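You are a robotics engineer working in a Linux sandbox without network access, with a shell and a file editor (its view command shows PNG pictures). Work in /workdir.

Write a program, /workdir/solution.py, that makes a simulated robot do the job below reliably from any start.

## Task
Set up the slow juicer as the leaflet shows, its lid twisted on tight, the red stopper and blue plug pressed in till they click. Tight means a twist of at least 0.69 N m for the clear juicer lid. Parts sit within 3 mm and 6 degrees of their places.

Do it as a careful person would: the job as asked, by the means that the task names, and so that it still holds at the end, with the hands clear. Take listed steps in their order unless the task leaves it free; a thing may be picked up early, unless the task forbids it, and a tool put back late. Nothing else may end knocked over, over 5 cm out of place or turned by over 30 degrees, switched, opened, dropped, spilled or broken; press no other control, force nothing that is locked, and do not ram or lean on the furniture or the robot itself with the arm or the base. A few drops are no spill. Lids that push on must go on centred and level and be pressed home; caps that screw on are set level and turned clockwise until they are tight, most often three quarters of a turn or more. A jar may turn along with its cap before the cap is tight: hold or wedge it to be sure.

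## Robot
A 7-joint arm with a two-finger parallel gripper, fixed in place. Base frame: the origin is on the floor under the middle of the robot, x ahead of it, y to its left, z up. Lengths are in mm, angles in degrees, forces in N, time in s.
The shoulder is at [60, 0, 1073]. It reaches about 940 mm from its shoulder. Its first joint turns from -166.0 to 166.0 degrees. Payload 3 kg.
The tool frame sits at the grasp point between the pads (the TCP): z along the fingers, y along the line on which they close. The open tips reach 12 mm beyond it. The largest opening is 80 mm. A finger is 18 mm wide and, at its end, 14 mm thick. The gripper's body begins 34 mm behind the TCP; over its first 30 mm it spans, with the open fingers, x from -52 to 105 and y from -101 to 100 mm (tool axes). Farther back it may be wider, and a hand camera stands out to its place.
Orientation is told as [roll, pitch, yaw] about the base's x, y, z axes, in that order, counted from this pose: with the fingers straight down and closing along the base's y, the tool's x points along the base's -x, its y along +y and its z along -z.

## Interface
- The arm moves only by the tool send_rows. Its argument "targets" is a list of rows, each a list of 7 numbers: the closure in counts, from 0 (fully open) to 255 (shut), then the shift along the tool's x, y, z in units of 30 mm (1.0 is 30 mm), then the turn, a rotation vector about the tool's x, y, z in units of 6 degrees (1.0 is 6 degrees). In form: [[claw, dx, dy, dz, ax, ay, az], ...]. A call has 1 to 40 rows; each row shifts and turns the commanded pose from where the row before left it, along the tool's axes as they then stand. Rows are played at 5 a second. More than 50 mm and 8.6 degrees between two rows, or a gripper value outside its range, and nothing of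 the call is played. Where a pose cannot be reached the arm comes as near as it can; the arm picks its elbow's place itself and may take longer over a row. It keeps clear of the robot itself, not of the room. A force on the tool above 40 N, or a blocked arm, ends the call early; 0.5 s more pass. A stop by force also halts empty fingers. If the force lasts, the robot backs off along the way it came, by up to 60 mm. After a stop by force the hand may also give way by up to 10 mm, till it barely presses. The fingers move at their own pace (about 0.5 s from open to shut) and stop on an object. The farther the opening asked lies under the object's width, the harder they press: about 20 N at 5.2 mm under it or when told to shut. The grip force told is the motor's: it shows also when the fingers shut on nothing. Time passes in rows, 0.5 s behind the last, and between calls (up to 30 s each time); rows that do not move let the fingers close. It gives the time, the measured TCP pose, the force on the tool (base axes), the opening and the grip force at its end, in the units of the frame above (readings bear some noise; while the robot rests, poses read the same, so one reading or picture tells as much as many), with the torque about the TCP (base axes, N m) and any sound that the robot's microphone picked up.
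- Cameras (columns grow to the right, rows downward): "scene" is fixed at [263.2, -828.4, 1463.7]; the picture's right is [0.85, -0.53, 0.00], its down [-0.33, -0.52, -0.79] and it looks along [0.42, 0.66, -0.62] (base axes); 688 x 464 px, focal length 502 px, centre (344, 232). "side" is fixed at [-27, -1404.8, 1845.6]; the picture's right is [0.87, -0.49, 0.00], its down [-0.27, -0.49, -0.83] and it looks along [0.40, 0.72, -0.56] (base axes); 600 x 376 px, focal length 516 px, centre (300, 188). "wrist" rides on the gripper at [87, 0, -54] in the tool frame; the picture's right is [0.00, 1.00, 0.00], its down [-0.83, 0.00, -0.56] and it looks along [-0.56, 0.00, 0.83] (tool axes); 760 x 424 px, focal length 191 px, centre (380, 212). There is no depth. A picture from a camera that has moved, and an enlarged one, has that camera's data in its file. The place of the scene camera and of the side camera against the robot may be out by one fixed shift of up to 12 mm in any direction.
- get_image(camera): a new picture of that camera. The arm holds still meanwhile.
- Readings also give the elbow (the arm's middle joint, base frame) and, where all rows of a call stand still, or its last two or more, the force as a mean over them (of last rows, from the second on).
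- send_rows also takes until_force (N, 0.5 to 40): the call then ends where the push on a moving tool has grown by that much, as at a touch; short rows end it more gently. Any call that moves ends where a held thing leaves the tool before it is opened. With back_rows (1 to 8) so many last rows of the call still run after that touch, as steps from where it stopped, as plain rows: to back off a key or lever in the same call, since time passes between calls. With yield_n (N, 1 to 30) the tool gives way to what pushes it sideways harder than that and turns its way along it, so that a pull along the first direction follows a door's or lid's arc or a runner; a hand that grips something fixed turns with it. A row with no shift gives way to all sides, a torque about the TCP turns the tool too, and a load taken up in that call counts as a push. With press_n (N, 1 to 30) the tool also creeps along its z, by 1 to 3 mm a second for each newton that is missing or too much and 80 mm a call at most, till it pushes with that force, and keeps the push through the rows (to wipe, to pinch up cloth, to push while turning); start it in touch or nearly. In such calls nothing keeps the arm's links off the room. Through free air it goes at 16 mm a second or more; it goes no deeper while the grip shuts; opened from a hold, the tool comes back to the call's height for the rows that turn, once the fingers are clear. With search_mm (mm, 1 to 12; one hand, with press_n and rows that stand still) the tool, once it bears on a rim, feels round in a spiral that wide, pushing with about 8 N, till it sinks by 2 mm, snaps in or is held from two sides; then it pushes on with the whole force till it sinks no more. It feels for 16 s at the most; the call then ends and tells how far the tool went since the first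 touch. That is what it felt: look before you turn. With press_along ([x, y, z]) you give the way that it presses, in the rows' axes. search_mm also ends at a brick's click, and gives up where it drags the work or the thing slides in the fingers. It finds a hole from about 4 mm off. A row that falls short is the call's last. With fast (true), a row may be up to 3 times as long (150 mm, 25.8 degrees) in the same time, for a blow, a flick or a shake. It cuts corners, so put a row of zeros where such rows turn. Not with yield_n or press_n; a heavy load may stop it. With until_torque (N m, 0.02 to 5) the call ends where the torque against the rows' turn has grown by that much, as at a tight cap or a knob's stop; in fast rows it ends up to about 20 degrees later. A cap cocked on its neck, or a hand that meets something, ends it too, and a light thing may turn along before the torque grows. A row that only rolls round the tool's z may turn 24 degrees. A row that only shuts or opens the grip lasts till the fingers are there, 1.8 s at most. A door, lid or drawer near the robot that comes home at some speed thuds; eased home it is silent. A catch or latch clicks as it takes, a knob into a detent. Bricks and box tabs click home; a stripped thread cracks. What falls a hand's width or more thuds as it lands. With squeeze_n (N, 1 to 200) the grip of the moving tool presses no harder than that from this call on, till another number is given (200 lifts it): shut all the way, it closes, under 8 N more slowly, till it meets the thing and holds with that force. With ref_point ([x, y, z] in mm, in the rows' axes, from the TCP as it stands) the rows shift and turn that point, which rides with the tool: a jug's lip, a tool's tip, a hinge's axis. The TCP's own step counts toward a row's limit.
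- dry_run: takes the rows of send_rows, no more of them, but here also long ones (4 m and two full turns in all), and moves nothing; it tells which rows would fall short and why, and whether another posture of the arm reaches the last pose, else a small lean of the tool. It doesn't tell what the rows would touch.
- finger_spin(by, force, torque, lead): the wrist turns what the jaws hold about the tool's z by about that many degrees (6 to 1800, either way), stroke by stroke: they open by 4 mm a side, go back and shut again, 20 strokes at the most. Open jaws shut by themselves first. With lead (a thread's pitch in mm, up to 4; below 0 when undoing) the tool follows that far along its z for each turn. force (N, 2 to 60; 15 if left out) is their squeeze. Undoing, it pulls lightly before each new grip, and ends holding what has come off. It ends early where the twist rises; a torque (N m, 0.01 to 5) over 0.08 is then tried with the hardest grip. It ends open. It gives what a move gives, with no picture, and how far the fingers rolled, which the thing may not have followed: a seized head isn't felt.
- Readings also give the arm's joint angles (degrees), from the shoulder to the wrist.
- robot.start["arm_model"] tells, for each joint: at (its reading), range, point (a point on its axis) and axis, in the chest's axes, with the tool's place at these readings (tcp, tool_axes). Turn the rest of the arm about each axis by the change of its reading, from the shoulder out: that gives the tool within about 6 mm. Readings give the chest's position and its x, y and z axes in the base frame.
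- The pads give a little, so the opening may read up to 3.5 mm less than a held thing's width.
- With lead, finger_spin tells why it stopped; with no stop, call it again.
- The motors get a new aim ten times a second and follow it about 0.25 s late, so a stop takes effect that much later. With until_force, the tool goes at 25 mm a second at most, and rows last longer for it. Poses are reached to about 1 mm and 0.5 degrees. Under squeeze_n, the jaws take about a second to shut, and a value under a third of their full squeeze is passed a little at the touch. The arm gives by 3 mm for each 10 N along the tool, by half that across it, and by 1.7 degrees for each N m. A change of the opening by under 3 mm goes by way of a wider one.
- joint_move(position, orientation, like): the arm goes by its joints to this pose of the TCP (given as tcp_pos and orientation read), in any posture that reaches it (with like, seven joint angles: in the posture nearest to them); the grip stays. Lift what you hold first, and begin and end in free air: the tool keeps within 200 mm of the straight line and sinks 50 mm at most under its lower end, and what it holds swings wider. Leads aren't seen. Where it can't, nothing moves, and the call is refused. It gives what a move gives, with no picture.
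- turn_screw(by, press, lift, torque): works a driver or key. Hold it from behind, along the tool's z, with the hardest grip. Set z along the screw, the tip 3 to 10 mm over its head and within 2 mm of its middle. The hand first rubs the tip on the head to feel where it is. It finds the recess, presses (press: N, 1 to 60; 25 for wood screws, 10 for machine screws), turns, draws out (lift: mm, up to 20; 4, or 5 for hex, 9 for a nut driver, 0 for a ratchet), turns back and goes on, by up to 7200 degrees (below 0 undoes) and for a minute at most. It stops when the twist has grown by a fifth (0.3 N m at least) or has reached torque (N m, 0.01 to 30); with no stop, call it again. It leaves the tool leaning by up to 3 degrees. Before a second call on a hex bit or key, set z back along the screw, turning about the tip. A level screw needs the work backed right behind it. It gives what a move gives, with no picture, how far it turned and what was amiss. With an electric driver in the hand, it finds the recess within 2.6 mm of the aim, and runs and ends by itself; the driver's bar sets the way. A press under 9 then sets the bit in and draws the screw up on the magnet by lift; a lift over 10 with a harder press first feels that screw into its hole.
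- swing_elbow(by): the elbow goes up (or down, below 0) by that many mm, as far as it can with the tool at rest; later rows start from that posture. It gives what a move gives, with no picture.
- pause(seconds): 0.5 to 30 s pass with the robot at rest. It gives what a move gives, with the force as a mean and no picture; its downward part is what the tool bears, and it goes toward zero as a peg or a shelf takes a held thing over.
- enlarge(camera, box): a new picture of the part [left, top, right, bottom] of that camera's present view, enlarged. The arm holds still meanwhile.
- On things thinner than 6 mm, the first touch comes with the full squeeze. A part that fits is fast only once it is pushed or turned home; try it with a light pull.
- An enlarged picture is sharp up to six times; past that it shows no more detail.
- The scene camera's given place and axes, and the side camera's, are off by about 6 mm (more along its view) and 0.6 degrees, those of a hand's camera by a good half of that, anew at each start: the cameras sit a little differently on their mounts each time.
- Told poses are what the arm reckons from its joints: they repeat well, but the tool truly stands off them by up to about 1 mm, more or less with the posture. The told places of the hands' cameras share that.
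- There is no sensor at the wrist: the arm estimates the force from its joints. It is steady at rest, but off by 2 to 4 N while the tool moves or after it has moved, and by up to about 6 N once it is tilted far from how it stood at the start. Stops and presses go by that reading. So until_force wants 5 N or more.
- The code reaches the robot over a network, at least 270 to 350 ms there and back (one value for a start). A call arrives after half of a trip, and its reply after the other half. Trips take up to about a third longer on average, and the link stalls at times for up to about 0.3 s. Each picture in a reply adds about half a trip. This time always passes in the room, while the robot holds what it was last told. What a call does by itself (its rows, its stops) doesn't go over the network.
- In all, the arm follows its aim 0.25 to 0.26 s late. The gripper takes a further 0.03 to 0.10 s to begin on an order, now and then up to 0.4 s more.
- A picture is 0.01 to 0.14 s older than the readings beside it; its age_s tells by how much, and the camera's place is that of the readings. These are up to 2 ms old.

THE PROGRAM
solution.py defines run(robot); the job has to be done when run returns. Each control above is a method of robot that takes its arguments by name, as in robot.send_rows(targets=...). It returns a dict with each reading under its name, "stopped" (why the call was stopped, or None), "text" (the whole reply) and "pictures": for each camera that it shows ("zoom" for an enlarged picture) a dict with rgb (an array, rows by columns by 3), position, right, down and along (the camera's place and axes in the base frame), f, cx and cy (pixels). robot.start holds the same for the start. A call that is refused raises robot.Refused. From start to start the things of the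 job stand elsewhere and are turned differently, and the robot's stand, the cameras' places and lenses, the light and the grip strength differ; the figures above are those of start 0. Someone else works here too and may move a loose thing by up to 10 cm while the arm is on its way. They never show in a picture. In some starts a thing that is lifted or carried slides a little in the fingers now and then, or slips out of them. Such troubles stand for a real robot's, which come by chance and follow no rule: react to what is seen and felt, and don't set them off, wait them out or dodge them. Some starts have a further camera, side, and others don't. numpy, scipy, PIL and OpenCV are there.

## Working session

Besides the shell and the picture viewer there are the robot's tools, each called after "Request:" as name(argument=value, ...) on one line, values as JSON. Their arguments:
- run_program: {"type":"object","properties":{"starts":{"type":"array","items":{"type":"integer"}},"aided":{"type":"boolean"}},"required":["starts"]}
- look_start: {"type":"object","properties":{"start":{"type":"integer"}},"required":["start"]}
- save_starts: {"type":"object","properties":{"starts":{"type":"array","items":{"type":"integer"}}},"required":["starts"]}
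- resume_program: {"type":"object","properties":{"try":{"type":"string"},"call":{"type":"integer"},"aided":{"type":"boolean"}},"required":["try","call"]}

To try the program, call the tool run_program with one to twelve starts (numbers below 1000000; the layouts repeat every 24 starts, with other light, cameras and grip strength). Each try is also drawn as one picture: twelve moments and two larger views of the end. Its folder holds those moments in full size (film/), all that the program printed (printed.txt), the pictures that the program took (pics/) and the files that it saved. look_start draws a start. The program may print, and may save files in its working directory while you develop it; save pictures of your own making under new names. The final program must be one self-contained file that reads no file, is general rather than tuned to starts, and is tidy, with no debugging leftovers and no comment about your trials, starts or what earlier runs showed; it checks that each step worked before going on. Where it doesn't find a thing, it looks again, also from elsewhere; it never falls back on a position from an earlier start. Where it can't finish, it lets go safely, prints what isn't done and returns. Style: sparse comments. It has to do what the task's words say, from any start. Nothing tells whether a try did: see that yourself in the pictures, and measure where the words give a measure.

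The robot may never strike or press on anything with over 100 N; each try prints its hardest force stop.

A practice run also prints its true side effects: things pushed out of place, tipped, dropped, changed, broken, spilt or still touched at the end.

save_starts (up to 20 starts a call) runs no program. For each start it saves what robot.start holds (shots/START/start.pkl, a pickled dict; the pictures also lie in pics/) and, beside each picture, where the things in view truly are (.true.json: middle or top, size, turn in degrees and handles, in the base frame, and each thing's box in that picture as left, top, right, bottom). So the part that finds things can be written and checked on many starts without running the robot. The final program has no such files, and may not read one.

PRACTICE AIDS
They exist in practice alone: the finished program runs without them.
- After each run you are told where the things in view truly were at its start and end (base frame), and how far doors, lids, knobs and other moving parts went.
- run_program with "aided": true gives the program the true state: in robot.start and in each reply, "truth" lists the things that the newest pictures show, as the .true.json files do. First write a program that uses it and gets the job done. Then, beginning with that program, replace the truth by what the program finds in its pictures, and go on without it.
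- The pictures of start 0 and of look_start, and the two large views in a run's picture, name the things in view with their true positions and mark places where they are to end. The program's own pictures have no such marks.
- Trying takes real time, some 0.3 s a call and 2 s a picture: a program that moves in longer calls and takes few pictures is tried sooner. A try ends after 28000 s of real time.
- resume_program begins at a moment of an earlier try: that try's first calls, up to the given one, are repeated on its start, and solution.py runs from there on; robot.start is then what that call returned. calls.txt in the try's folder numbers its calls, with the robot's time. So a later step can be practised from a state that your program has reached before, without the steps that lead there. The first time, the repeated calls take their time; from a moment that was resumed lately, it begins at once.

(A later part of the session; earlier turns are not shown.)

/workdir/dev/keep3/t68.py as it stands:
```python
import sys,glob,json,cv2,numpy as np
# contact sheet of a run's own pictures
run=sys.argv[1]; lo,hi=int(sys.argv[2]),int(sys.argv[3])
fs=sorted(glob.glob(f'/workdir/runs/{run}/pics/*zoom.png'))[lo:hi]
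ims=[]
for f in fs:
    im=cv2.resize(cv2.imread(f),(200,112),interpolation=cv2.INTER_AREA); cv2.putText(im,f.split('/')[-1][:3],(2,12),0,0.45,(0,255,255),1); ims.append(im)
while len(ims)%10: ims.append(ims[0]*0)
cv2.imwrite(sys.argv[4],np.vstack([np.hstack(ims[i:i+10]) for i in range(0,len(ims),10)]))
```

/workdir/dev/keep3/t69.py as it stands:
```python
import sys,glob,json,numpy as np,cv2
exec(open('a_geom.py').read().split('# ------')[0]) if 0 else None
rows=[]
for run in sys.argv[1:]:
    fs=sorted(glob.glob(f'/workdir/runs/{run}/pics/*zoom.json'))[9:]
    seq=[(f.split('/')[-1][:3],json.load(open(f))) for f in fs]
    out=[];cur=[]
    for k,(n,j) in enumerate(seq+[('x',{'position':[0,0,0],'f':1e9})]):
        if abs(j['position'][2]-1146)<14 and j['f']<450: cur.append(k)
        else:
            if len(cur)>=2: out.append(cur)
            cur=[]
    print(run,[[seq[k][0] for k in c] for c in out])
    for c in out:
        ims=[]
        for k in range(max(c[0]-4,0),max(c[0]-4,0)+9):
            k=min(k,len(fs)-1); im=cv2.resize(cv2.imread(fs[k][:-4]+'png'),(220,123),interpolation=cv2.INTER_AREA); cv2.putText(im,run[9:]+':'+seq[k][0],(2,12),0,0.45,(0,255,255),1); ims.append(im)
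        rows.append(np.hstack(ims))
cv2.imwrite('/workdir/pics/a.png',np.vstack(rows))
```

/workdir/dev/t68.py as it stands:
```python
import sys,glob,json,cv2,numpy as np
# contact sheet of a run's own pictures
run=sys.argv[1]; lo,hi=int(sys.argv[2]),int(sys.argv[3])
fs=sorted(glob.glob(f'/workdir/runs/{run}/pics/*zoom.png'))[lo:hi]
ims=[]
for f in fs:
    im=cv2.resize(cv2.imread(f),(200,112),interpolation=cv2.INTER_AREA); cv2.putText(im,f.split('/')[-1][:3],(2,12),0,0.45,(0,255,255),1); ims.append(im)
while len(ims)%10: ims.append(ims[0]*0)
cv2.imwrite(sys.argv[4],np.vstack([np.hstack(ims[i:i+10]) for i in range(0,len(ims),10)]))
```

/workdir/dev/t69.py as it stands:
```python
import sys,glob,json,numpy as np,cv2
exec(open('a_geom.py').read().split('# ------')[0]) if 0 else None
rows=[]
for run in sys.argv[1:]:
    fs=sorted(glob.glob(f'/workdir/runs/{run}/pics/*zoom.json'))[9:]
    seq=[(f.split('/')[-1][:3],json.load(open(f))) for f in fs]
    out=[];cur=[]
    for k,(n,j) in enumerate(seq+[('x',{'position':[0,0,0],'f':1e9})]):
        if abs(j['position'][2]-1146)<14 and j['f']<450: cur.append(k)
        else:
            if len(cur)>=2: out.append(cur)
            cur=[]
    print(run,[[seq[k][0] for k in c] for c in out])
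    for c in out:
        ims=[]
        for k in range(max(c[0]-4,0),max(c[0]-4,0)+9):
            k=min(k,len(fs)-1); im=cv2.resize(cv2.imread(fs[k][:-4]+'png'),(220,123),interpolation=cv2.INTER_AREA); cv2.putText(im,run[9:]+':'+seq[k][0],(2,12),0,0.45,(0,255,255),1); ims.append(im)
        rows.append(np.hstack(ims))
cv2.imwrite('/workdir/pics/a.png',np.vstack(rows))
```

Request:
run_program(starts=[307,241,116,119,173,174,176,178,180,182,185,196])

```text
start 307: the program ran to its end; ended at 781 s after 348 calls; force stops 0; side effects: none; picture: runs/072_start307/film.png
truly, at the start (base frame, mm): clear juice beaker middle [75.0, 478.0, 791.0], turned -22.0 degrees; black pulp beaker middle [602.0, 110.0, 779.0], turned -161.0 degrees; green froth sieve middle [402.0, 286.0, 776.0], turned -30.0 degrees; clear juicing drum middle [12.0, 795.0, 790.0], turned -32.0 degrees; yellow shaft seal middle [208.0, 300.0, 763.0], turned -62.0 degrees; white wiper frame middle [-116.0, 677.0, 790.0], turned 38.0 degrees; gold strainer basket middle [110.0, 622.0, 800.0], turned -133.0 degrees; brown auger middle [382.0, 148.0, 805.0], turned -117.0 degrees; red hopper middle [658.0, 255.0, 783.0], turned -98.0 degrees; black pusher middle [483.0, 213.0, 801.0], turned -1.0 degrees; orange cleaning brush middle [267.0, 352.0, 818.0], turned -45.0 degrees; clear juicer lid middle [513.0, 375.0, 810.0], turned -45.0 degrees; red spout stopper middle [383.0, 617.0, 774.0], turned 135.0 degrees; blue pulp plug middle [267.0, 286.0, 774.0], turned -99.0 degrees
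truly, at the end (base frame, mm): clear juice beaker middle [260.0, 587.0, 799.0], turned -1.0 degrees; black pulp beaker middle [403.0, 444.0, 799.0], turned -161.0 degrees; green froth sieve middle [259.0, 588.0, 824.0], turned -9.0 degrees; clear juicing drum middle [330.0, 516.0, 870.0], turned -47.0 degrees; yellow shaft seal middle [331.0, 515.0, 854.0], turned 69.0 degrees; white wiper frame middle [330.0, 515.0, 880.0], turned 135.0 degrees; gold strainer basket middle [331.0, 515.0, 886.0], turned -65.0 degrees; brown auger middle [331.0, 515.0, 903.0], turned -37.0 degrees; red hopper middle [330.0, 516.0, 991.0], turned 179.0 degrees; black pusher middle [331.0, 516.0, 989.0], turned -114.0 degrees; orange cleaning brush middle [341.0, 429.0, 826.0], turned -76.0 degrees; clear juicer lid middle [330.0, 515.0, 936.0], turned -137.0 degrees; red spout stopper middle [270.0, 579.0, 888.0], turned 44.0 degrees; blue pulp plug middle [389.0, 453.0, 888.0], turned 70.0 degrees; juicer motor base middle [331.0, 515.0, 820.0], turned -45.0 degrees; beige prep board middle [288.0, 472.0, 767.0], turned -45.0 degrees
The juicer is set up.

start 241: the program ran to its end; ended at 700 s after 314 calls; force stops 0; side effects: none; picture: runs/072_start241/film.png
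truly, at the start (base frame, mm): clear juice beaker middle [134.0, 365.0, 787.0], turned -120.0 degrees; black pulp beaker middle [523.0, 165.0, 779.0], turned -134.0 degrees; green froth sieve middle [373.0, 302.0, 776.0], turned 166.0 degrees; clear juicing drum middle [91.0, 863.0, 790.0], turned -64.0 degrees; yellow shaft seal middle [112.0, 474.0, 768.0], turned 102.0 degrees; white wiper frame middle [-144.0, 752.0, 794.0], turned 39.0 degrees; gold strainer basket middle [-4.0, 644.0, 800.0], turned -45.0 degrees; brown auger middle [257.0, 284.0, 805.0], turned 154.0 degrees; red hopper middle [555.0, 299.0, 783.0], turned 172.0 degrees; black pusher middle [395.0, 205.0, 801.0], turned -152.0 degrees; orange cleaning brush middle [197.0, 423.0, 818.0], turned -45.0 degrees; clear juicer lid middle [443.0, 445.0, 810.0], turned -45.0 degrees; red spout stopper middle [383.0, 595.0, 774.0], turned 120.0 degrees; blue pulp plug middle [311.0, 673.0, 774.0], turned -46.0 degrees
truly, at the end (base frame, mm): clear juice beaker middle [189.0, 657.0, 799.0], turned -52.0 degrees; black pulp beaker middle [332.0, 514.0, 799.0], turned -174.0 degrees; green froth sieve middle [188.0, 658.0, 824.0], turned -164.0 degrees; clear juicing drum middle [259.0, 587.0, 870.0], turned -47.0 degrees; yellow shaft seal middle [260.0, 586.0, 854.0], turned -170.0 degrees; white wiper frame middle [259.0, 587.0, 880.0], turned -46.0 degrees; gold strainer basket middle [259.0, 586.0, 886.0], turned -27.0 degrees; brown auger middle [260.0, 586.0, 903.0], turned -99.0 degrees; red hopper middle [260.0, 586.0, 991.0], turned -87.0 degrees; black pusher middle [260.0, 585.0, 989.0], turned -141.0 degrees; orange cleaning brush middle [270.0, 499.0, 826.0], turned -85.0 degrees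; clear juicer lid middle [260.0, 586.0, 936.0], turned -136.0 degrees; red spout stopper middle [200.0, 650.0, 888.0], turned 39.0 degrees; blue pulp plug middle [318.0, 523.0, 888.0], turned -105.0 degrees; juicer motor base middle [260.0, 586.0, 820.0], turned -45.0 degrees; beige prep board middle [218.0, 543.0, 767.0], turned -45.0 degrees
The juicer is set up.

start 116: the program ran to its end; ended at 967 s after 398 calls; force stops 0; side effects: none; picture: runs/072_start116/film.png
truly, at the start (base frame, mm): clear juice beaker middle [290.0, 349.0, 786.0], turned -55.0 degrees; black pulp beaker middle [731.0, 87.0, 787.0], turned -53.0 degrees; green froth sieve middle [561.0, 214.0, 776.0], turned -45.0 degrees; clear juicing drum middle [323.0, 792.0, 790.0], turned -157.0 degrees; yellow shaft seal middle [537.0, 144.0, 768.0], turned -31.0 degrees; white wiper frame middle [155.0, 556.0, 794.0], turned -132.0 degrees; gold strainer basket middle [260.0, 477.0, 800.0], turned 173.0 degrees; brown auger middle [520.0, 288.0, 805.0], turned 144.0 degrees; red hopper middle [862.0, 204.0, 777.0], turned -33.0 degrees; black pusher middle [643.0, 162.0, 801.0], turned 27.0 degrees; orange cleaning brush middle [444.0, 317.0, 818.0], turned -45.0 degrees; clear juicer lid middle [698.0, 291.0, 810.0], turned 116.0 degrees; red spout stopper middle [419.0, 286.0, 774.0], turned -99.0 degrees; blue pulp plug middle [460.0, 228.0, 774.0], turned -180.0 degrees; juicer motor base middle [508.0, 479.0, 820.0], turned -45.0 degrees; beige prep board middle [465.0, 437.0, 767.0], turned -45.0 degrees
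truly, at the end (base frame, mm): clear juice beaker middle [436.0, 551.0, 799.0], turned -7.0 degrees; black pulp beaker middle [581.0, 408.0, 799.0], turned 118.0 degrees; green froth sieve middle [437.0, 552.0, 824.0], turned 65.0 degrees; clear juicing drum middle [507.0, 480.0, 870.0], turned -45.0 degrees; yellow shaft seal middle [508.0, 479.0, 854.0], turned -11.0 degrees; white wiper frame middle [507.0, 478.0, 880.0], turned 136.0 degrees; gold strainer basket middle [507.0, 478.0, 886.0], turned -175.0 degrees; brown auger middle [508.0, 479.0, 903.0], turned -163.0 degrees; red hopper middle [508.0, 479.0, 991.0], turned 110.0 degrees; black pusher middle [507.0, 478.0, 989.0], turned 161.0 degrees; orange cleaning brush middle [517.0, 393.0, 826.0], turned -65.0 degrees; clear juicer lid middle [507.0, 479.0, 936.0], turned 26.0 degrees; red spout stopper middle [445.0, 542.0, 888.0], turned 66.0 degrees; blue pulp plug middle [568.0, 418.0, 888.0], turned -20.0 degrees; juicer motor base middle [508.0, 479.0, 820.0], turned -45.0 degrees; beige prep board middle [465.0, 437.0, 767.0], turned -45.0 degrees
The juicer is set up.

start 119: the program ran to its end; ended at 743 s after 344 calls; force stops 0; side effects: none; picture: runs/072_start119/film.png
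truly, at the start (base frame, mm): clear juice beaker middle [86.0, 441.0, 791.0], turned 17.0 degrees; black pulp beaker middle [484.0, 534.0, 791.0], turned -56.0 degrees; green froth sieve middle [560.0, 726.0, 776.0], turned 2.0 degrees; clear juicing drum middle [2.0, 782.0, 787.0], turned 91.0 degrees; yellow shaft seal middle [318.0, 540.0, 768.0], turned 57.0 degrees; white wiper frame middle [-189.0, 585.0, 794.0], turned 142.0 degrees; gold strainer basket middle [-8.0, 503.0, 800.0], turned 0.0 degrees; brown auger middle [180.0, 423.0, 805.0], turned 78.0 degrees; red hopper middle [656.0, 560.0, 779.0], turned -171.0 degrees; black pusher middle [680.0, 419.0, 789.0], turned 30.0 degrees; orange cleaning brush middle [290.0, 488.0, 818.0], turned 0.0 degrees; clear juicer lid middle [448.0, 678.0, 810.0], turned 0.0 degrees; red spout stopper middle [409.0, 531.0, 774.0], turned -66.0 degrees; blue pulp plug middle [-49.0, 618.0, 774.0], turned 101.0 degrees; juicer motor base middle [220.0, 648.0, 820.0], turned 0.0 degrees; beige prep board middle [220.0, 588.0, 767.0], turned 0.0 degrees
truly, at the end (base frame, mm): clear juice beaker middle [119.0, 649.0, 799.0], turned 147.0 degrees; black pulp beaker middle [323.0, 648.0, 799.0], turned -26.0 degrees; green froth sieve middle [120.0, 649.0, 824.0], turned -59.0 degrees; clear juicing drum middle [219.0, 647.0, 870.0], turned 0.0 degrees; yellow shaft seal middle [221.0, 648.0, 854.0], turned 78.0 degrees; white wiper frame middle [221.0, 646.0, 880.0], turned 0.0 degrees; gold strainer basket middle [221.0, 647.0, 886.0], turned -149.0 degrees; brown auger middle [221.0, 648.0, 903.0], turned 124.0 degrees; red hopper middle [221.0, 647.0, 991.0], turned -65.0 degrees; black pusher middle [221.0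, 647.0, 989.0], turned -151.0 degrees; orange cleaning brush middle [289.0, 594.0, 826.0], turned -50.0 degrees; clear juicer lid middle [220.0, 647.0, 936.0], turned -100.0 degrees; red spout stopper middle [132.0, 648.0, 888.0], turned -36.0 degrees; blue pulp plug middle [306.0, 647.0, 888.0], turned 130.0 degrees; juicer motor base middle [220.0, 648.0, 820.0], turned 0.0 degrees; beige prep board middle [220.0, 588.0, 767.0], turned 0.0 degrees
The juicer is set up.

start 173: the program ran to its end; ended at 665 s after 299 calls; force stops 0; side effects: none; picture: runs/072_start173/film.png
truly, at the start (base frame, mm): clear juice beaker middle [418.0, 421.0, 791.0], turned -45.0 degrees; black pulp beaker middle [867.0, 54.0, 779.0], turned 83.0 degrees; green froth sieve middle [667.0, 179.0, 776.0], turned -45.0 degrees; clear juicing drum middle [511.0, 736.0, 787.0], turned 15.0 degrees; yellow shaft seal middle [594.0, 257.0, 768.0], turned 30.0 degrees; white wiper frame middle [211.0, 602.0, 794.0], turned -63.0 degrees; gold strainer basket middle [327.0, 472.0, 800.0], turned -54.0 degrees; brown auger middle [629.0, 105.0, 805.0], turned 171.0 degrees; red hopper middle [895.0, 211.0, 783.0], turned -114.0 degrees; black pusher middle [767.0, 115.0, 801.0], turned -95.0 degrees; orange cleaning brush middle [550.0, 281.0, 818.0], turned -45.0 degrees; clear juicer lid middle [796.0, 304.0, 810.0], turned -45.0 degrees; red spout stopper middle [436.0, 536.0, 774.0], turned -158.0 degrees; blue pulp plug middle [718.0, 240.0, 774.0], turned -112.0 degrees; beige prep board middle [571.0, 402.0, 767.0], turned -45.0 degrees; juicer motor base middle [614.0, 444.0, 820.0], turned -45.0 degrees
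truly, at the end (base frame, mm): clear juice beaker middle [542.0, 515.0, 799.0], turned 125.0 degrees; black pulp beaker middle [686.0, 372.0, 799.0], turned -137.0 degrees; green froth sieve middle [542.0, 516.0, 824.0], turned -95.0 degrees; clear juicing drum middle [613.0, 445.0, 870.0], turned -46.0 degrees; yellow shaft seal middle [614.0, 444.0, 854.0], turned -17.0 degrees; white wiper frame middle [612.0, 444.0, 880.0], turned 135.0 degrees; gold strainer basket middle [613.0, 444.0, 886.0], turned 127.0 degrees; brown auger middle [614.0, 444.0, 903.0], turned -159.0 degrees; red hopper middle [612.0, 444.0, 991.0], turned -111.0 degrees; black pusher middle [613.0, 444.0, 989.0], turned 147.0 degrees; orange cleaning brush middle [623.0, 357.0, 826.0], turned -65.0 degrees; clear juicer lid middle [613.0, 444.0, 936.0], turned -147.0 degrees; red spout stopper middle [552.0, 507.0, 888.0], turned 130.0 degrees; blue pulp plug middle [673.0, 382.0, 889.0], turned -34.0 degrees; juicer motor base middle [614.0, 444.0, 820.0], turned -45.0 degrees; beige prep board middle [571.0, 402.0, 767.0], turned -45.0 degrees
The juicer is set up.

start 174: the program ran to its end; ended at 819 s after 335 calls; force stops 0; side effects: none; picture: runs/072_start174/film.png
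truly, at the start (base frame, mm): clear juice beaker middle [286.0, 610.0, 791.0], turned 106.0 degrees; black pulp beaker middle [694.0, -30.0, 791.0], turned 48.0 degrees; green froth sieve middle [917.0, 22.0, 764.0], turned 132.0 degrees; clear juicing drum middle [450.0, 674.0, 790.0], turned 41.0 degrees; yellow shaft seal middle [648.0, 98.0, 768.0], turned -111.0 degrees; white wiper frame middle [204.0, 491.0, 794.0], turned -134.0 degrees; gold strainer basket middle [350.0, 432.0, 800.0], turned -45.0 degrees; brown auger middle [583.0, 161.0, 805.0], turned 153.0 degrees; red hopper middle [882.0, 126.0, 783.0], turned -45.0 degrees; black pusher middle [800.0, 8.0, 801.0], turned 118.0 degrees; orange cleaning brush middle [550.0, 211.0, 818.0], turned -45.0 degrees; clear juicer lid middle [740.0, 177.0, 810.0], turned -47.0 degrees; red spout stopper middle [402.0, 277.0, 774.0], turned 35.0 degrees; blue pulp plug middle [619.0, 232.0, 774.0], turned -155.0 degrees
truly, at the end (base frame, mm): clear juice beaker middle [542.0, 445.0, 799.0], turned -34.0 degrees; black pulp beaker middle [685.0, 302.0, 799.0], turned 73.0 degrees; green froth sieve middle [543.0, 446.0, 824.0], turned 102.0 degrees; clear juicing drum middle [613.0, 375.0, 870.0], turned -47.0 degrees; yellow shaft seal middle [614.0, 373.0, 854.0], turned 41.0 degrees; white wiper frame middle [614.0, 374.0, 880.0], turned 132.0 degrees; gold strainer basket middle [614.0, 373.0, 886.0], turned 143.0 degrees; brown auger middle [614.0, 373.0, 903.0], turned -158.0 degrees; red hopper middle [614.0, 374.0, 991.0], turned -106.0 degrees; black pusher middle [614.0, 373.0, 989.0], turned 138.0 degrees; orange cleaning brush middle [624.0, 287.0, 826.0], turned -95.0 degrees; clear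 juicer lid middle [614.0, 374.0, 936.0], turned 152.0 degrees; red spout stopper middle [554.0, 438.0, 888.0], turned 134.0 degrees; blue pulp plug middle [672.0, 311.0, 888.0], turned -89.0 degrees; juicer motor base middle [614.0, 373.0, 820.0], turned -45.0 degrees; beige prep board middle [571.0, 331.0, 767.0], turned -45.0 degrees
The juicer is set up.

start 176: the program ran to its end; ended at 1019 s after 373 calls; force stops 0; side effects: none; picture: runs/072_start176/film.png
truly, at the start (base frame, mm): clear juice beaker middle [369.0, 310.0, 791.0], turned -172.0 degrees; black pulp beaker middle [590.0, 50.0, 787.0], turned -92.0 degrees; green froth sieve middle [699.0, 5.0, 776.0], turned 66.0 degrees; clear juicing drum middle [486.0, 618.0, 790.0], turned 19.0 degrees; yellow shaft seal middle [436.0, 392.0, 768.0], turned 8.0 degrees; white wiper frame middle [233.0, 479.0, 794.0], turned 125.0 degrees; gold strainer basket middle [350.0, 432.0, 800.0], turned -45.0 degrees; brown auger middle [475.0, 192.0, 805.0], turned 90.0 degrees; red hopper middle [891.0, 17.0, 777.0], turned -61.0 degrees; black pusher middle [557.0, 140.0, 801.0], turned -124.0 degrees; orange cleaning brush middle [550.0, 211.0, 818.0], turned -45.0 degrees; clear juicer lid middle [794.0, 199.0, 810.0], turned 50.0 degrees; red spout stopper middle [531.0, 248.0, 774.0], turned 50.0 degrees; blue pulp plug middle [527.0, 322.0, 774.0], turned 41.0 degrees
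truly, at the end (base frame, mm): clear juice beaker middle [542.0, 445.0, 799.0], turned -132.0 degrees; black pulp beaker middle [685.0, 302.0, 799.0], turned -145.0 degrees; green froth sieve middle [543.0, 444.0, 824.0], turned 85.0 degrees; clear juicing drum middle [613.0, 374.0, 870.0], turned -46.0 degrees; yellow shaft seal middle [614.0, 373.0, 854.0], turned -53.0 degrees; white wiper frame middle [613.0, 373.0, 880.0], turned 135.0 degrees; gold strainer basket middle [614.0, 373.0, 886.0], turned 145.0 degrees; brown auger middle [614.0, 373.0, 903.0], turned 69.0 degrees; red hopper middle [614.0, 373.0, 991.0], turned 71.0 degrees; black pusher middle [614.0, 374.0, 989.0], turned 6.0 degrees; orange cleaning brush middle [543.0, 296.0, 768.0], turned -140.0 degrees; clear juicer lid middle [613.0, 374.0, 936.0], turned 179.0 degrees; red spout stopper middle [553.0, 437.0, 888.0], turned 109.0 degrees; blue pulp plug middle [672.0, 311.0, 888.0], turned 28.0 degrees; juicer motor base middle [614.0, 373.0, 820.0], turned -45.0 degrees; beige prep board middle [571.0, 331.0, 767.0], turned -45.0 degrees
Stopped, as the hand cannot get at the brush. Not done: brush.

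start 178: the program ran to its end; ended at 771 s after 344 calls; force stops 0; side effects: none; picture: runs/072_start178/film.png
truly, at the start (base frame, mm): clear juice beaker middle [559.0, 554.0, 784.0], turned -32.0 degrees; black pulp beaker middle [584.0, 25.0, 791.0], turned -19.0 degrees; green froth sieve middle [457.0, 137.0, 776.0], turned -115.0 degrees; clear juicing drum middle [407.0, 641.0, 790.0], turned -136.0 degrees; yellow shaft seal middle [510.0, 64.0, 762.0], turned -103.0 degrees; white wiper frame middle [350.0, 285.0, 794.0], turned 111.0 degrees; gold strainer basket middle [252.0, 404.0, 800.0], turned -16.0 degrees; brown auger middle [720.0, -25.0, 805.0], turned 43.0 degrees; red hopper middle [846.0, 25.0, 771.0], turned -132.0 degrees; black pusher middle [653.0, 124.0, 801.0], turned -16.0 degrees; orange cleaning brush middle [479.0, 211.0, 818.0], turned -45.0 degrees; clear juicer lid middle [725.0, 233.0, 810.0], turned -45.0 degrees; red spout stopper middle [346.0, 481.0, 774.0], turned 75.0 degrees; blue pulp plug middle [300.0, 516.0, 774.0], turned 108.0 degrees
truly, at the end (base frame, mm): clear juice beaker middle [472.0, 446.0, 799.0], turned -143.0 degrees; black pulp beaker middle [616.0, 302.0, 799.0], turned -49.0 degrees; green froth sieve middle [472.0, 446.0, 824.0], turned 45.0 degrees; clear juicing drum middle [542.0, 375.0, 870.0], turned -45.0 degrees; yellow shaft seal middle [543.0, 374.0, 854.0], turned -26.0 degrees; white wiper frame middle [544.0, 374.0, 880.0], turned 135.0 degrees; gold strainer basket middle [543.0, 374.0, 886.0], turned 115.0 degrees; brown auger middle [543.0, 373.0, 903.0], turned 23.0 degrees; red hopper middle [543.0, 373.0, 991.0], turned 164.0 degrees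; black pusher middle [542.0, 373.0, 989.0], turned -15.0 degrees; orange cleaning brush middle [553.0, 287.0, 826.0], turned -95.0 degrees; clear juicer lid middle [543.0, 374.0, 936.0], turned -131.0 degrees; red spout stopper middle [480.0, 436.0, 888.0], turned 6.0 degrees; blue pulp plug middle [604.0, 314.0, 888.0], turned 28.0 degrees; juicer motor base middle [543.0, 373.0, 820.0], turned -45.0 degrees; beige prep board middle [501.0, 331.0, 767.0], turned -45.0 degrees
The juicer is set up.

start 180: the program ran to its end; ended at 822 s after 362 calls; force stops 0; side effects: none; picture: runs/072_start180/film.png
truly, at the start (base frame, mm): clear juice beaker middle [337.0, 460.0, 791.0], turned -32.0 degrees; black pulp beaker middle [648.0, 213.0, 791.0], turned -34.0 degrees; green froth sieve middle [582.0, 159.0, 776.0], turned 58.0 degrees; clear juicing drum middle [438.0, 792.0, 788.0], turned 174.0 degrees; yellow shaft seal middle [366.0, 356.0, 764.0], turned -174.0 degrees; white wiper frame middle [222.0, 703.0, 794.0], turned -61.0 degrees; gold strainer basket middle [305.0, 572.0, 800.0], turned -128.0 degrees; brown auger middle [496.0, 260.0, 805.0], turned -152.0 degrees; red hopper middle [911.0, 161.0, 771.0], turned -168.0 degrees; black pusher middle [758.0, -13.0, 789.0], turned -65.0 degrees; orange cleaning brush middle [515.0, 317.0, 818.0], turned -45.0 degrees; clear juicer lid middle [761.0, 339.0, 810.0], turned -45.0 degrees; red spout stopper middle [754.0, 222.0, 774.0], turned -25.0 degrees; blue pulp plug middle [486.0, 416.0, 774.0], turned 112.0 degrees
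truly, at the end (base frame, mm): clear juice beaker middle [507.0, 551.0, 799.0], turned -1.0 degrees; black pulp beaker middle [651.0, 408.0, 799.0], turned -94.0 degrees; green froth sieve middle [507.0, 552.0, 824.0], turned -152.0 degrees; clear juicing drum middle [578.0, 480.0, 870.0], turned -44.0 degrees; yellow shaft seal middle [579.0, 479.0, 854.0], turned 92.0 degrees; white wiper frame middle [579.0, 479.0, 880.0], turned -46.0 degrees; gold strainer basket middle [579.0, 480.0, 886.0], turned -37.0 degrees; brown auger middle [578.0, 479.0, 903.0], turned 22.0 degrees; red hopper middle [579.0, 480.0, 991.0], turned -178.0 degrees; black pusher middle [579.0, 480.0, 989.0], turned 149.0 degrees; orange cleaning brush middle [588.0, 393.0, 826.0], turned -75.0 degrees; clear juicer lid middle [578.0, 480.0, 936.0], turned -114.0 degrees; red spout stopper middle [515.0, 541.0, 888.0], turned 37.0 degrees; blue pulp plug middle [640.0, 420.0, 889.0], turned -118.0 degrees; juicer motor base middle [578.0, 479.0, 820.0], turned -45.0 degrees; beige prep board middle [536.0, 437.0, 767.0], turned -45.0 degrees
The juicer is set up.

start 182: the program ran to its end; ended at 701 s after 325 calls; force stops 0; side effects: none; picture: runs/072_start182/film.png
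truly, at the start (base frame, mm): clear juice beaker middle [366.0, 506.0, 791.0], turned 4.0 degrees; black pulp beaker middle [669.0, 91.0, 791.0], turned -88.0 degrees; green froth sieve middle [593.0, 2.0, 776.0], turned 138.0 degrees; clear juicing drum middle [517.0, 597.0, 786.0], turned -139.0 degrees; yellow shaft seal middle [487.0, 107.0, 768.0], turned -42.0 degrees; white wiper frame middle [210.0, 544.0, 794.0], turned 82.0 degrees; gold strainer basket middle [315.0, 397.0, 800.0], turned -45.0 degrees; brown auger middle [704.0, -69.0, 805.0], turned 38.0 degrees; red hopper middle [859.0, 0.0, 778.0], turned 121.0 degrees; black pusher middle [759.0, -151.0, 789.0], turned 67.0 degrees; orange cleaning brush middle [515.0, 175.0, 818.0], turned -45.0 degrees; clear juicer lid middle [761.0, 198.0, 810.0], turned -45.0 degrees; red spout stopper middle [453.0, 139.0, 774.0], turned 69.0 degrees; blue pulp plug middle [401.0, 322.0, 774.0], turned -103.0 degrees; beige prep board middle [536.0, 296.0, 767.0], turned -45.0 degrees; juicer motor base middle [578.0, 338.0, 820.0], turned -45.0 degrees
truly, at the end (base frame, mm): clear juice beaker middle [507.0, 410.0, 799.0], turned 83.0 degrees; black pulp beaker middle [650.0, 267.0, 799.0], turned -88.0 degrees; green froth sieve middle [507.0, 411.0, 824.0], turned -121.0 degrees; clear juicing drum middle [577.0, 339.0, 870.0], turned -46.0 degrees; yellow shaft seal middle [578.0, 338.0, 854.0], turned 38.0 degrees; white wiper frame middle [579.0, 339.0, 880.0], turned -44.0 degrees; gold strainer basket middle [578.0, 338.0, 886.0], turned 144.0 degrees; brown auger middle [578.0, 338.0, 903.0], turned -52.0 degrees; red hopper middle [578.0, 338.0, 991.0], turned 113.0 degrees; black pusher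 middle [579.0, 338.0, 989.0], turned 28.0 degrees; orange cleaning brush middle [588.0, 251.0, 826.0], turned -55.0 degrees; clear juicer lid middle [578.0, 338.0, 936.0], turned 135.0 degrees; red spout stopper middle [517.0, 401.0, 888.0], turned -152.0 degrees; blue pulp plug middle [637.0, 277.0, 889.0], turned -165.0 degrees; juicer motor base middle [578.0, 338.0, 820.0], turned -45.0 degrees; beige prep board middle [536.0, 296.0, 767.0], turned -45.0 degrees
The juicer is set up.

start 185: the program ran to its end; ended at 1347 s after 478 calls; force stops 0; side effects: none; picture: runs/072_start185/film.png
truly, at the start (base frame, mm): clear juice beaker middle [370.0, 371.0, 791.0], turned 172.0 degrees; black pulp beaker middle [709.0, 94.0, 791.0], turned -45.0 degrees; green froth sieve middle [606.0, 117.0, 776.0], turned -118.0 degrees; clear juicing drum middle [373.0, 707.0, 790.0], turned 145.0 degrees; yellow shaft seal middle [528.0, 630.0, 763.0], turned 12.0 degrees; white wiper frame middle [207.0, 582.0, 794.0], turned -159.0 degrees; gold strainer basket middle [271.0, 442.0, 800.0], turned 30.0 degrees; brown auger middle [568.0, 207.0, 805.0], turned -45.0 degrees; red hopper middle [914.0, 122.0, 778.0], turned 76.0 degrees; black pusher middle [759.0, -39.0, 789.0], turned -45.0 degrees; orange cleaning brush middle [515.0, 246.0, 818.0], turned -45.0 degrees; clear juicer lid middle [761.0, 269.0, 810.0], turned -45.0 degrees; red spout stopper middle [548.0, 284.0, 774.0], turned -127.0 degrees; blue pulp plug middle [366.0, 552.0, 774.0], turned -29.0 degrees
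truly, at the end (base frame, mm): clear juice beaker middle [507.0, 481.0, 799.0], turned -98.0 degrees; black pulp beaker middle [650.0, 337.0, 799.0], turned -95.0 degrees; green froth sieve middle [507.0, 481.0, 824.0], turned 132.0 degrees; clear juicing drum middle [577.0, 410.0, 870.0], turned -47.0 degrees; yellow shaft seal middle [578.0, 409.0, 854.0], turned 134.0 degrees; white wiper frame middle [578.0, 409.0, 880.0], turned 134.0 degrees; gold strainer basket middle [578.0, 409.0, 886.0], turned 146.0 degrees; brown auger middle [579.0, 409.0, 903.0], turned 130.0 degrees; red hopper middle [579.0, 409.0, 991.0], turned -134.0 degrees; black pusher middle [579.0, 409.0, 989.0], turned 134.0 degrees; orange cleaning brush middle [509.0, 326.0, 768.0], turned -116.0 degrees; clear juicer lid middle [578.0, 409.0, 936.0], turned 94.0 degrees; red spout stopper middle [518.0, 473.0, 888.0], turned 0.0 degrees; blue pulp plug middle [637.0, 347.0, 889.0], turned -112.0 degrees; juicer motor base middle [578.0, 409.0, 820.0], turned -45.0 degrees; beige prep board middle [536.0, 366.0, 767.0], turned -45.0 degrees
Stopped, as the hand cannot get at the brush. Not done: brush.

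start 196: the program ran to its end; ended at 682 s after 310 calls; force stops 0; side effects: none; picture: runs/072_start196/film.png
truly, at the start (base frame, mm): clear juice beaker middle [211.0, 356.0, 786.0], turned 54.0 degrees; black pulp beaker middle [779.0, -69.0, 779.0], turned -151.0 degrees; green froth sieve middle [535.0, 70.0, 776.0], turned 100.0 degrees; clear juicing drum middle [316.0, 689.0, 790.0], turned -98.0 degrees; yellow shaft seal middle [396.0, 354.0, 768.0], turned -21.0 degrees; white wiper frame middle [131.0, 538.0, 794.0], turned 114.0 degrees; gold strainer basket middle [296.0, 452.0, 800.0], turned 48.0 degrees; brown auger middle [543.0, 191.0, 805.0], turned 30.0 degrees; red hopper middle [851.0, 96.0, 783.0], turned 105.0 degrees; black pusher middle [704.0, 55.0, 801.0], turned -166.0 degrees; orange cleaning brush middle [479.0, 211.0, 818.0], turned -45.0 degrees; clear juicer lid middle [725.0, 233.0, 810.0], turned -45.0 degrees; red spout stopper middle [293.0, 349.0, 774.0], turned 76.0 degrees; blue pulp plug middle [472.0, 125.0, 774.0], turned 90.0 degrees
truly, at the end (base frame, mm): clear juice beaker middle [472.0, 445.0, 799.0], turned 54.0 degrees; black pulp beaker middle [615.0, 302.0, 799.0], turned -151.0 degrees; green froth sieve middle [472.0, 445.0, 824.0], turned 160.0 degrees; clear juicing drum middle [542.0, 375.0, 870.0], turned -47.0 degrees; yellow shaft seal middle [543.0, 373.0, 854.0], turned 11.0 degrees; white wiper frame middle [544.0, 374.0, 880.0], turned 135.0 degrees; gold strainer basket middle [544.0, 374.0, 886.0], turned -132.0 degrees; brown auger middle [543.0, 373.0, 903.0], turned -105.0 degrees; red hopper middle [542.0, 374.0, 991.0], turned 145.0 degrees; black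 pusher middle [542.0, 375.0, 989.0], turned -125.0 degrees; orange cleaning brush middle [553.0, 287.0, 826.0], turned -95.0 degrees; clear juicer lid middle [543.0, 374.0, 936.0], turned -157.0 degrees; red spout stopper middle [482.0, 438.0, 888.0], turned -105.0 degrees; blue pulp plug middle [602.0, 312.0, 888.0], turned 178.0 degrees; juicer motor base middle [543.0, 373.0, 820.0], turned -45.0 degrees; beige prep board middle [501.0, 331.0, 767.0], turned -45.0 degrees
The juicer is set up.
```

```bash
cd /workdir; cmp solution.py dev/keep/solution_072.py && echo same; cd dev && timeout 40 python3 t68.py 072_start176 75 200 ../pics/a.png; timeout 20 python3 t69.py 072_start116 072_start180 072_start185 072_start176 | tail -40
```

```text
same
072_start116 [['125', '127'], ['300', '302', '305'], ['398', '400', '402']]
072_start180 [['360', '362', '364']]
072_start185 [['067', '069', '071'], ['248', '251', '253'], ['304', '306', '308'], ['385', '392', '394'], ['405', '407', '409'], ['457', '459', '462', '464', '466', '468', '471', '473', '475', '477', '479', '481', '484', '486', '488', '490', '492', '494', '497', '499', '501', '503', '505', '507', '510', '512', '514', '516', '518', '520', '523', '525', '527']]
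072_start176 [['349', '351', '353', '356', '358', '360', '362', '364', '367', '369', '371', '373', '376', '378', '380', '382', '384', '386', '389', '391', '393', '395', '397', '399', '402', '404', '406', '408', '410', '412', '415', '417', '419']]
```

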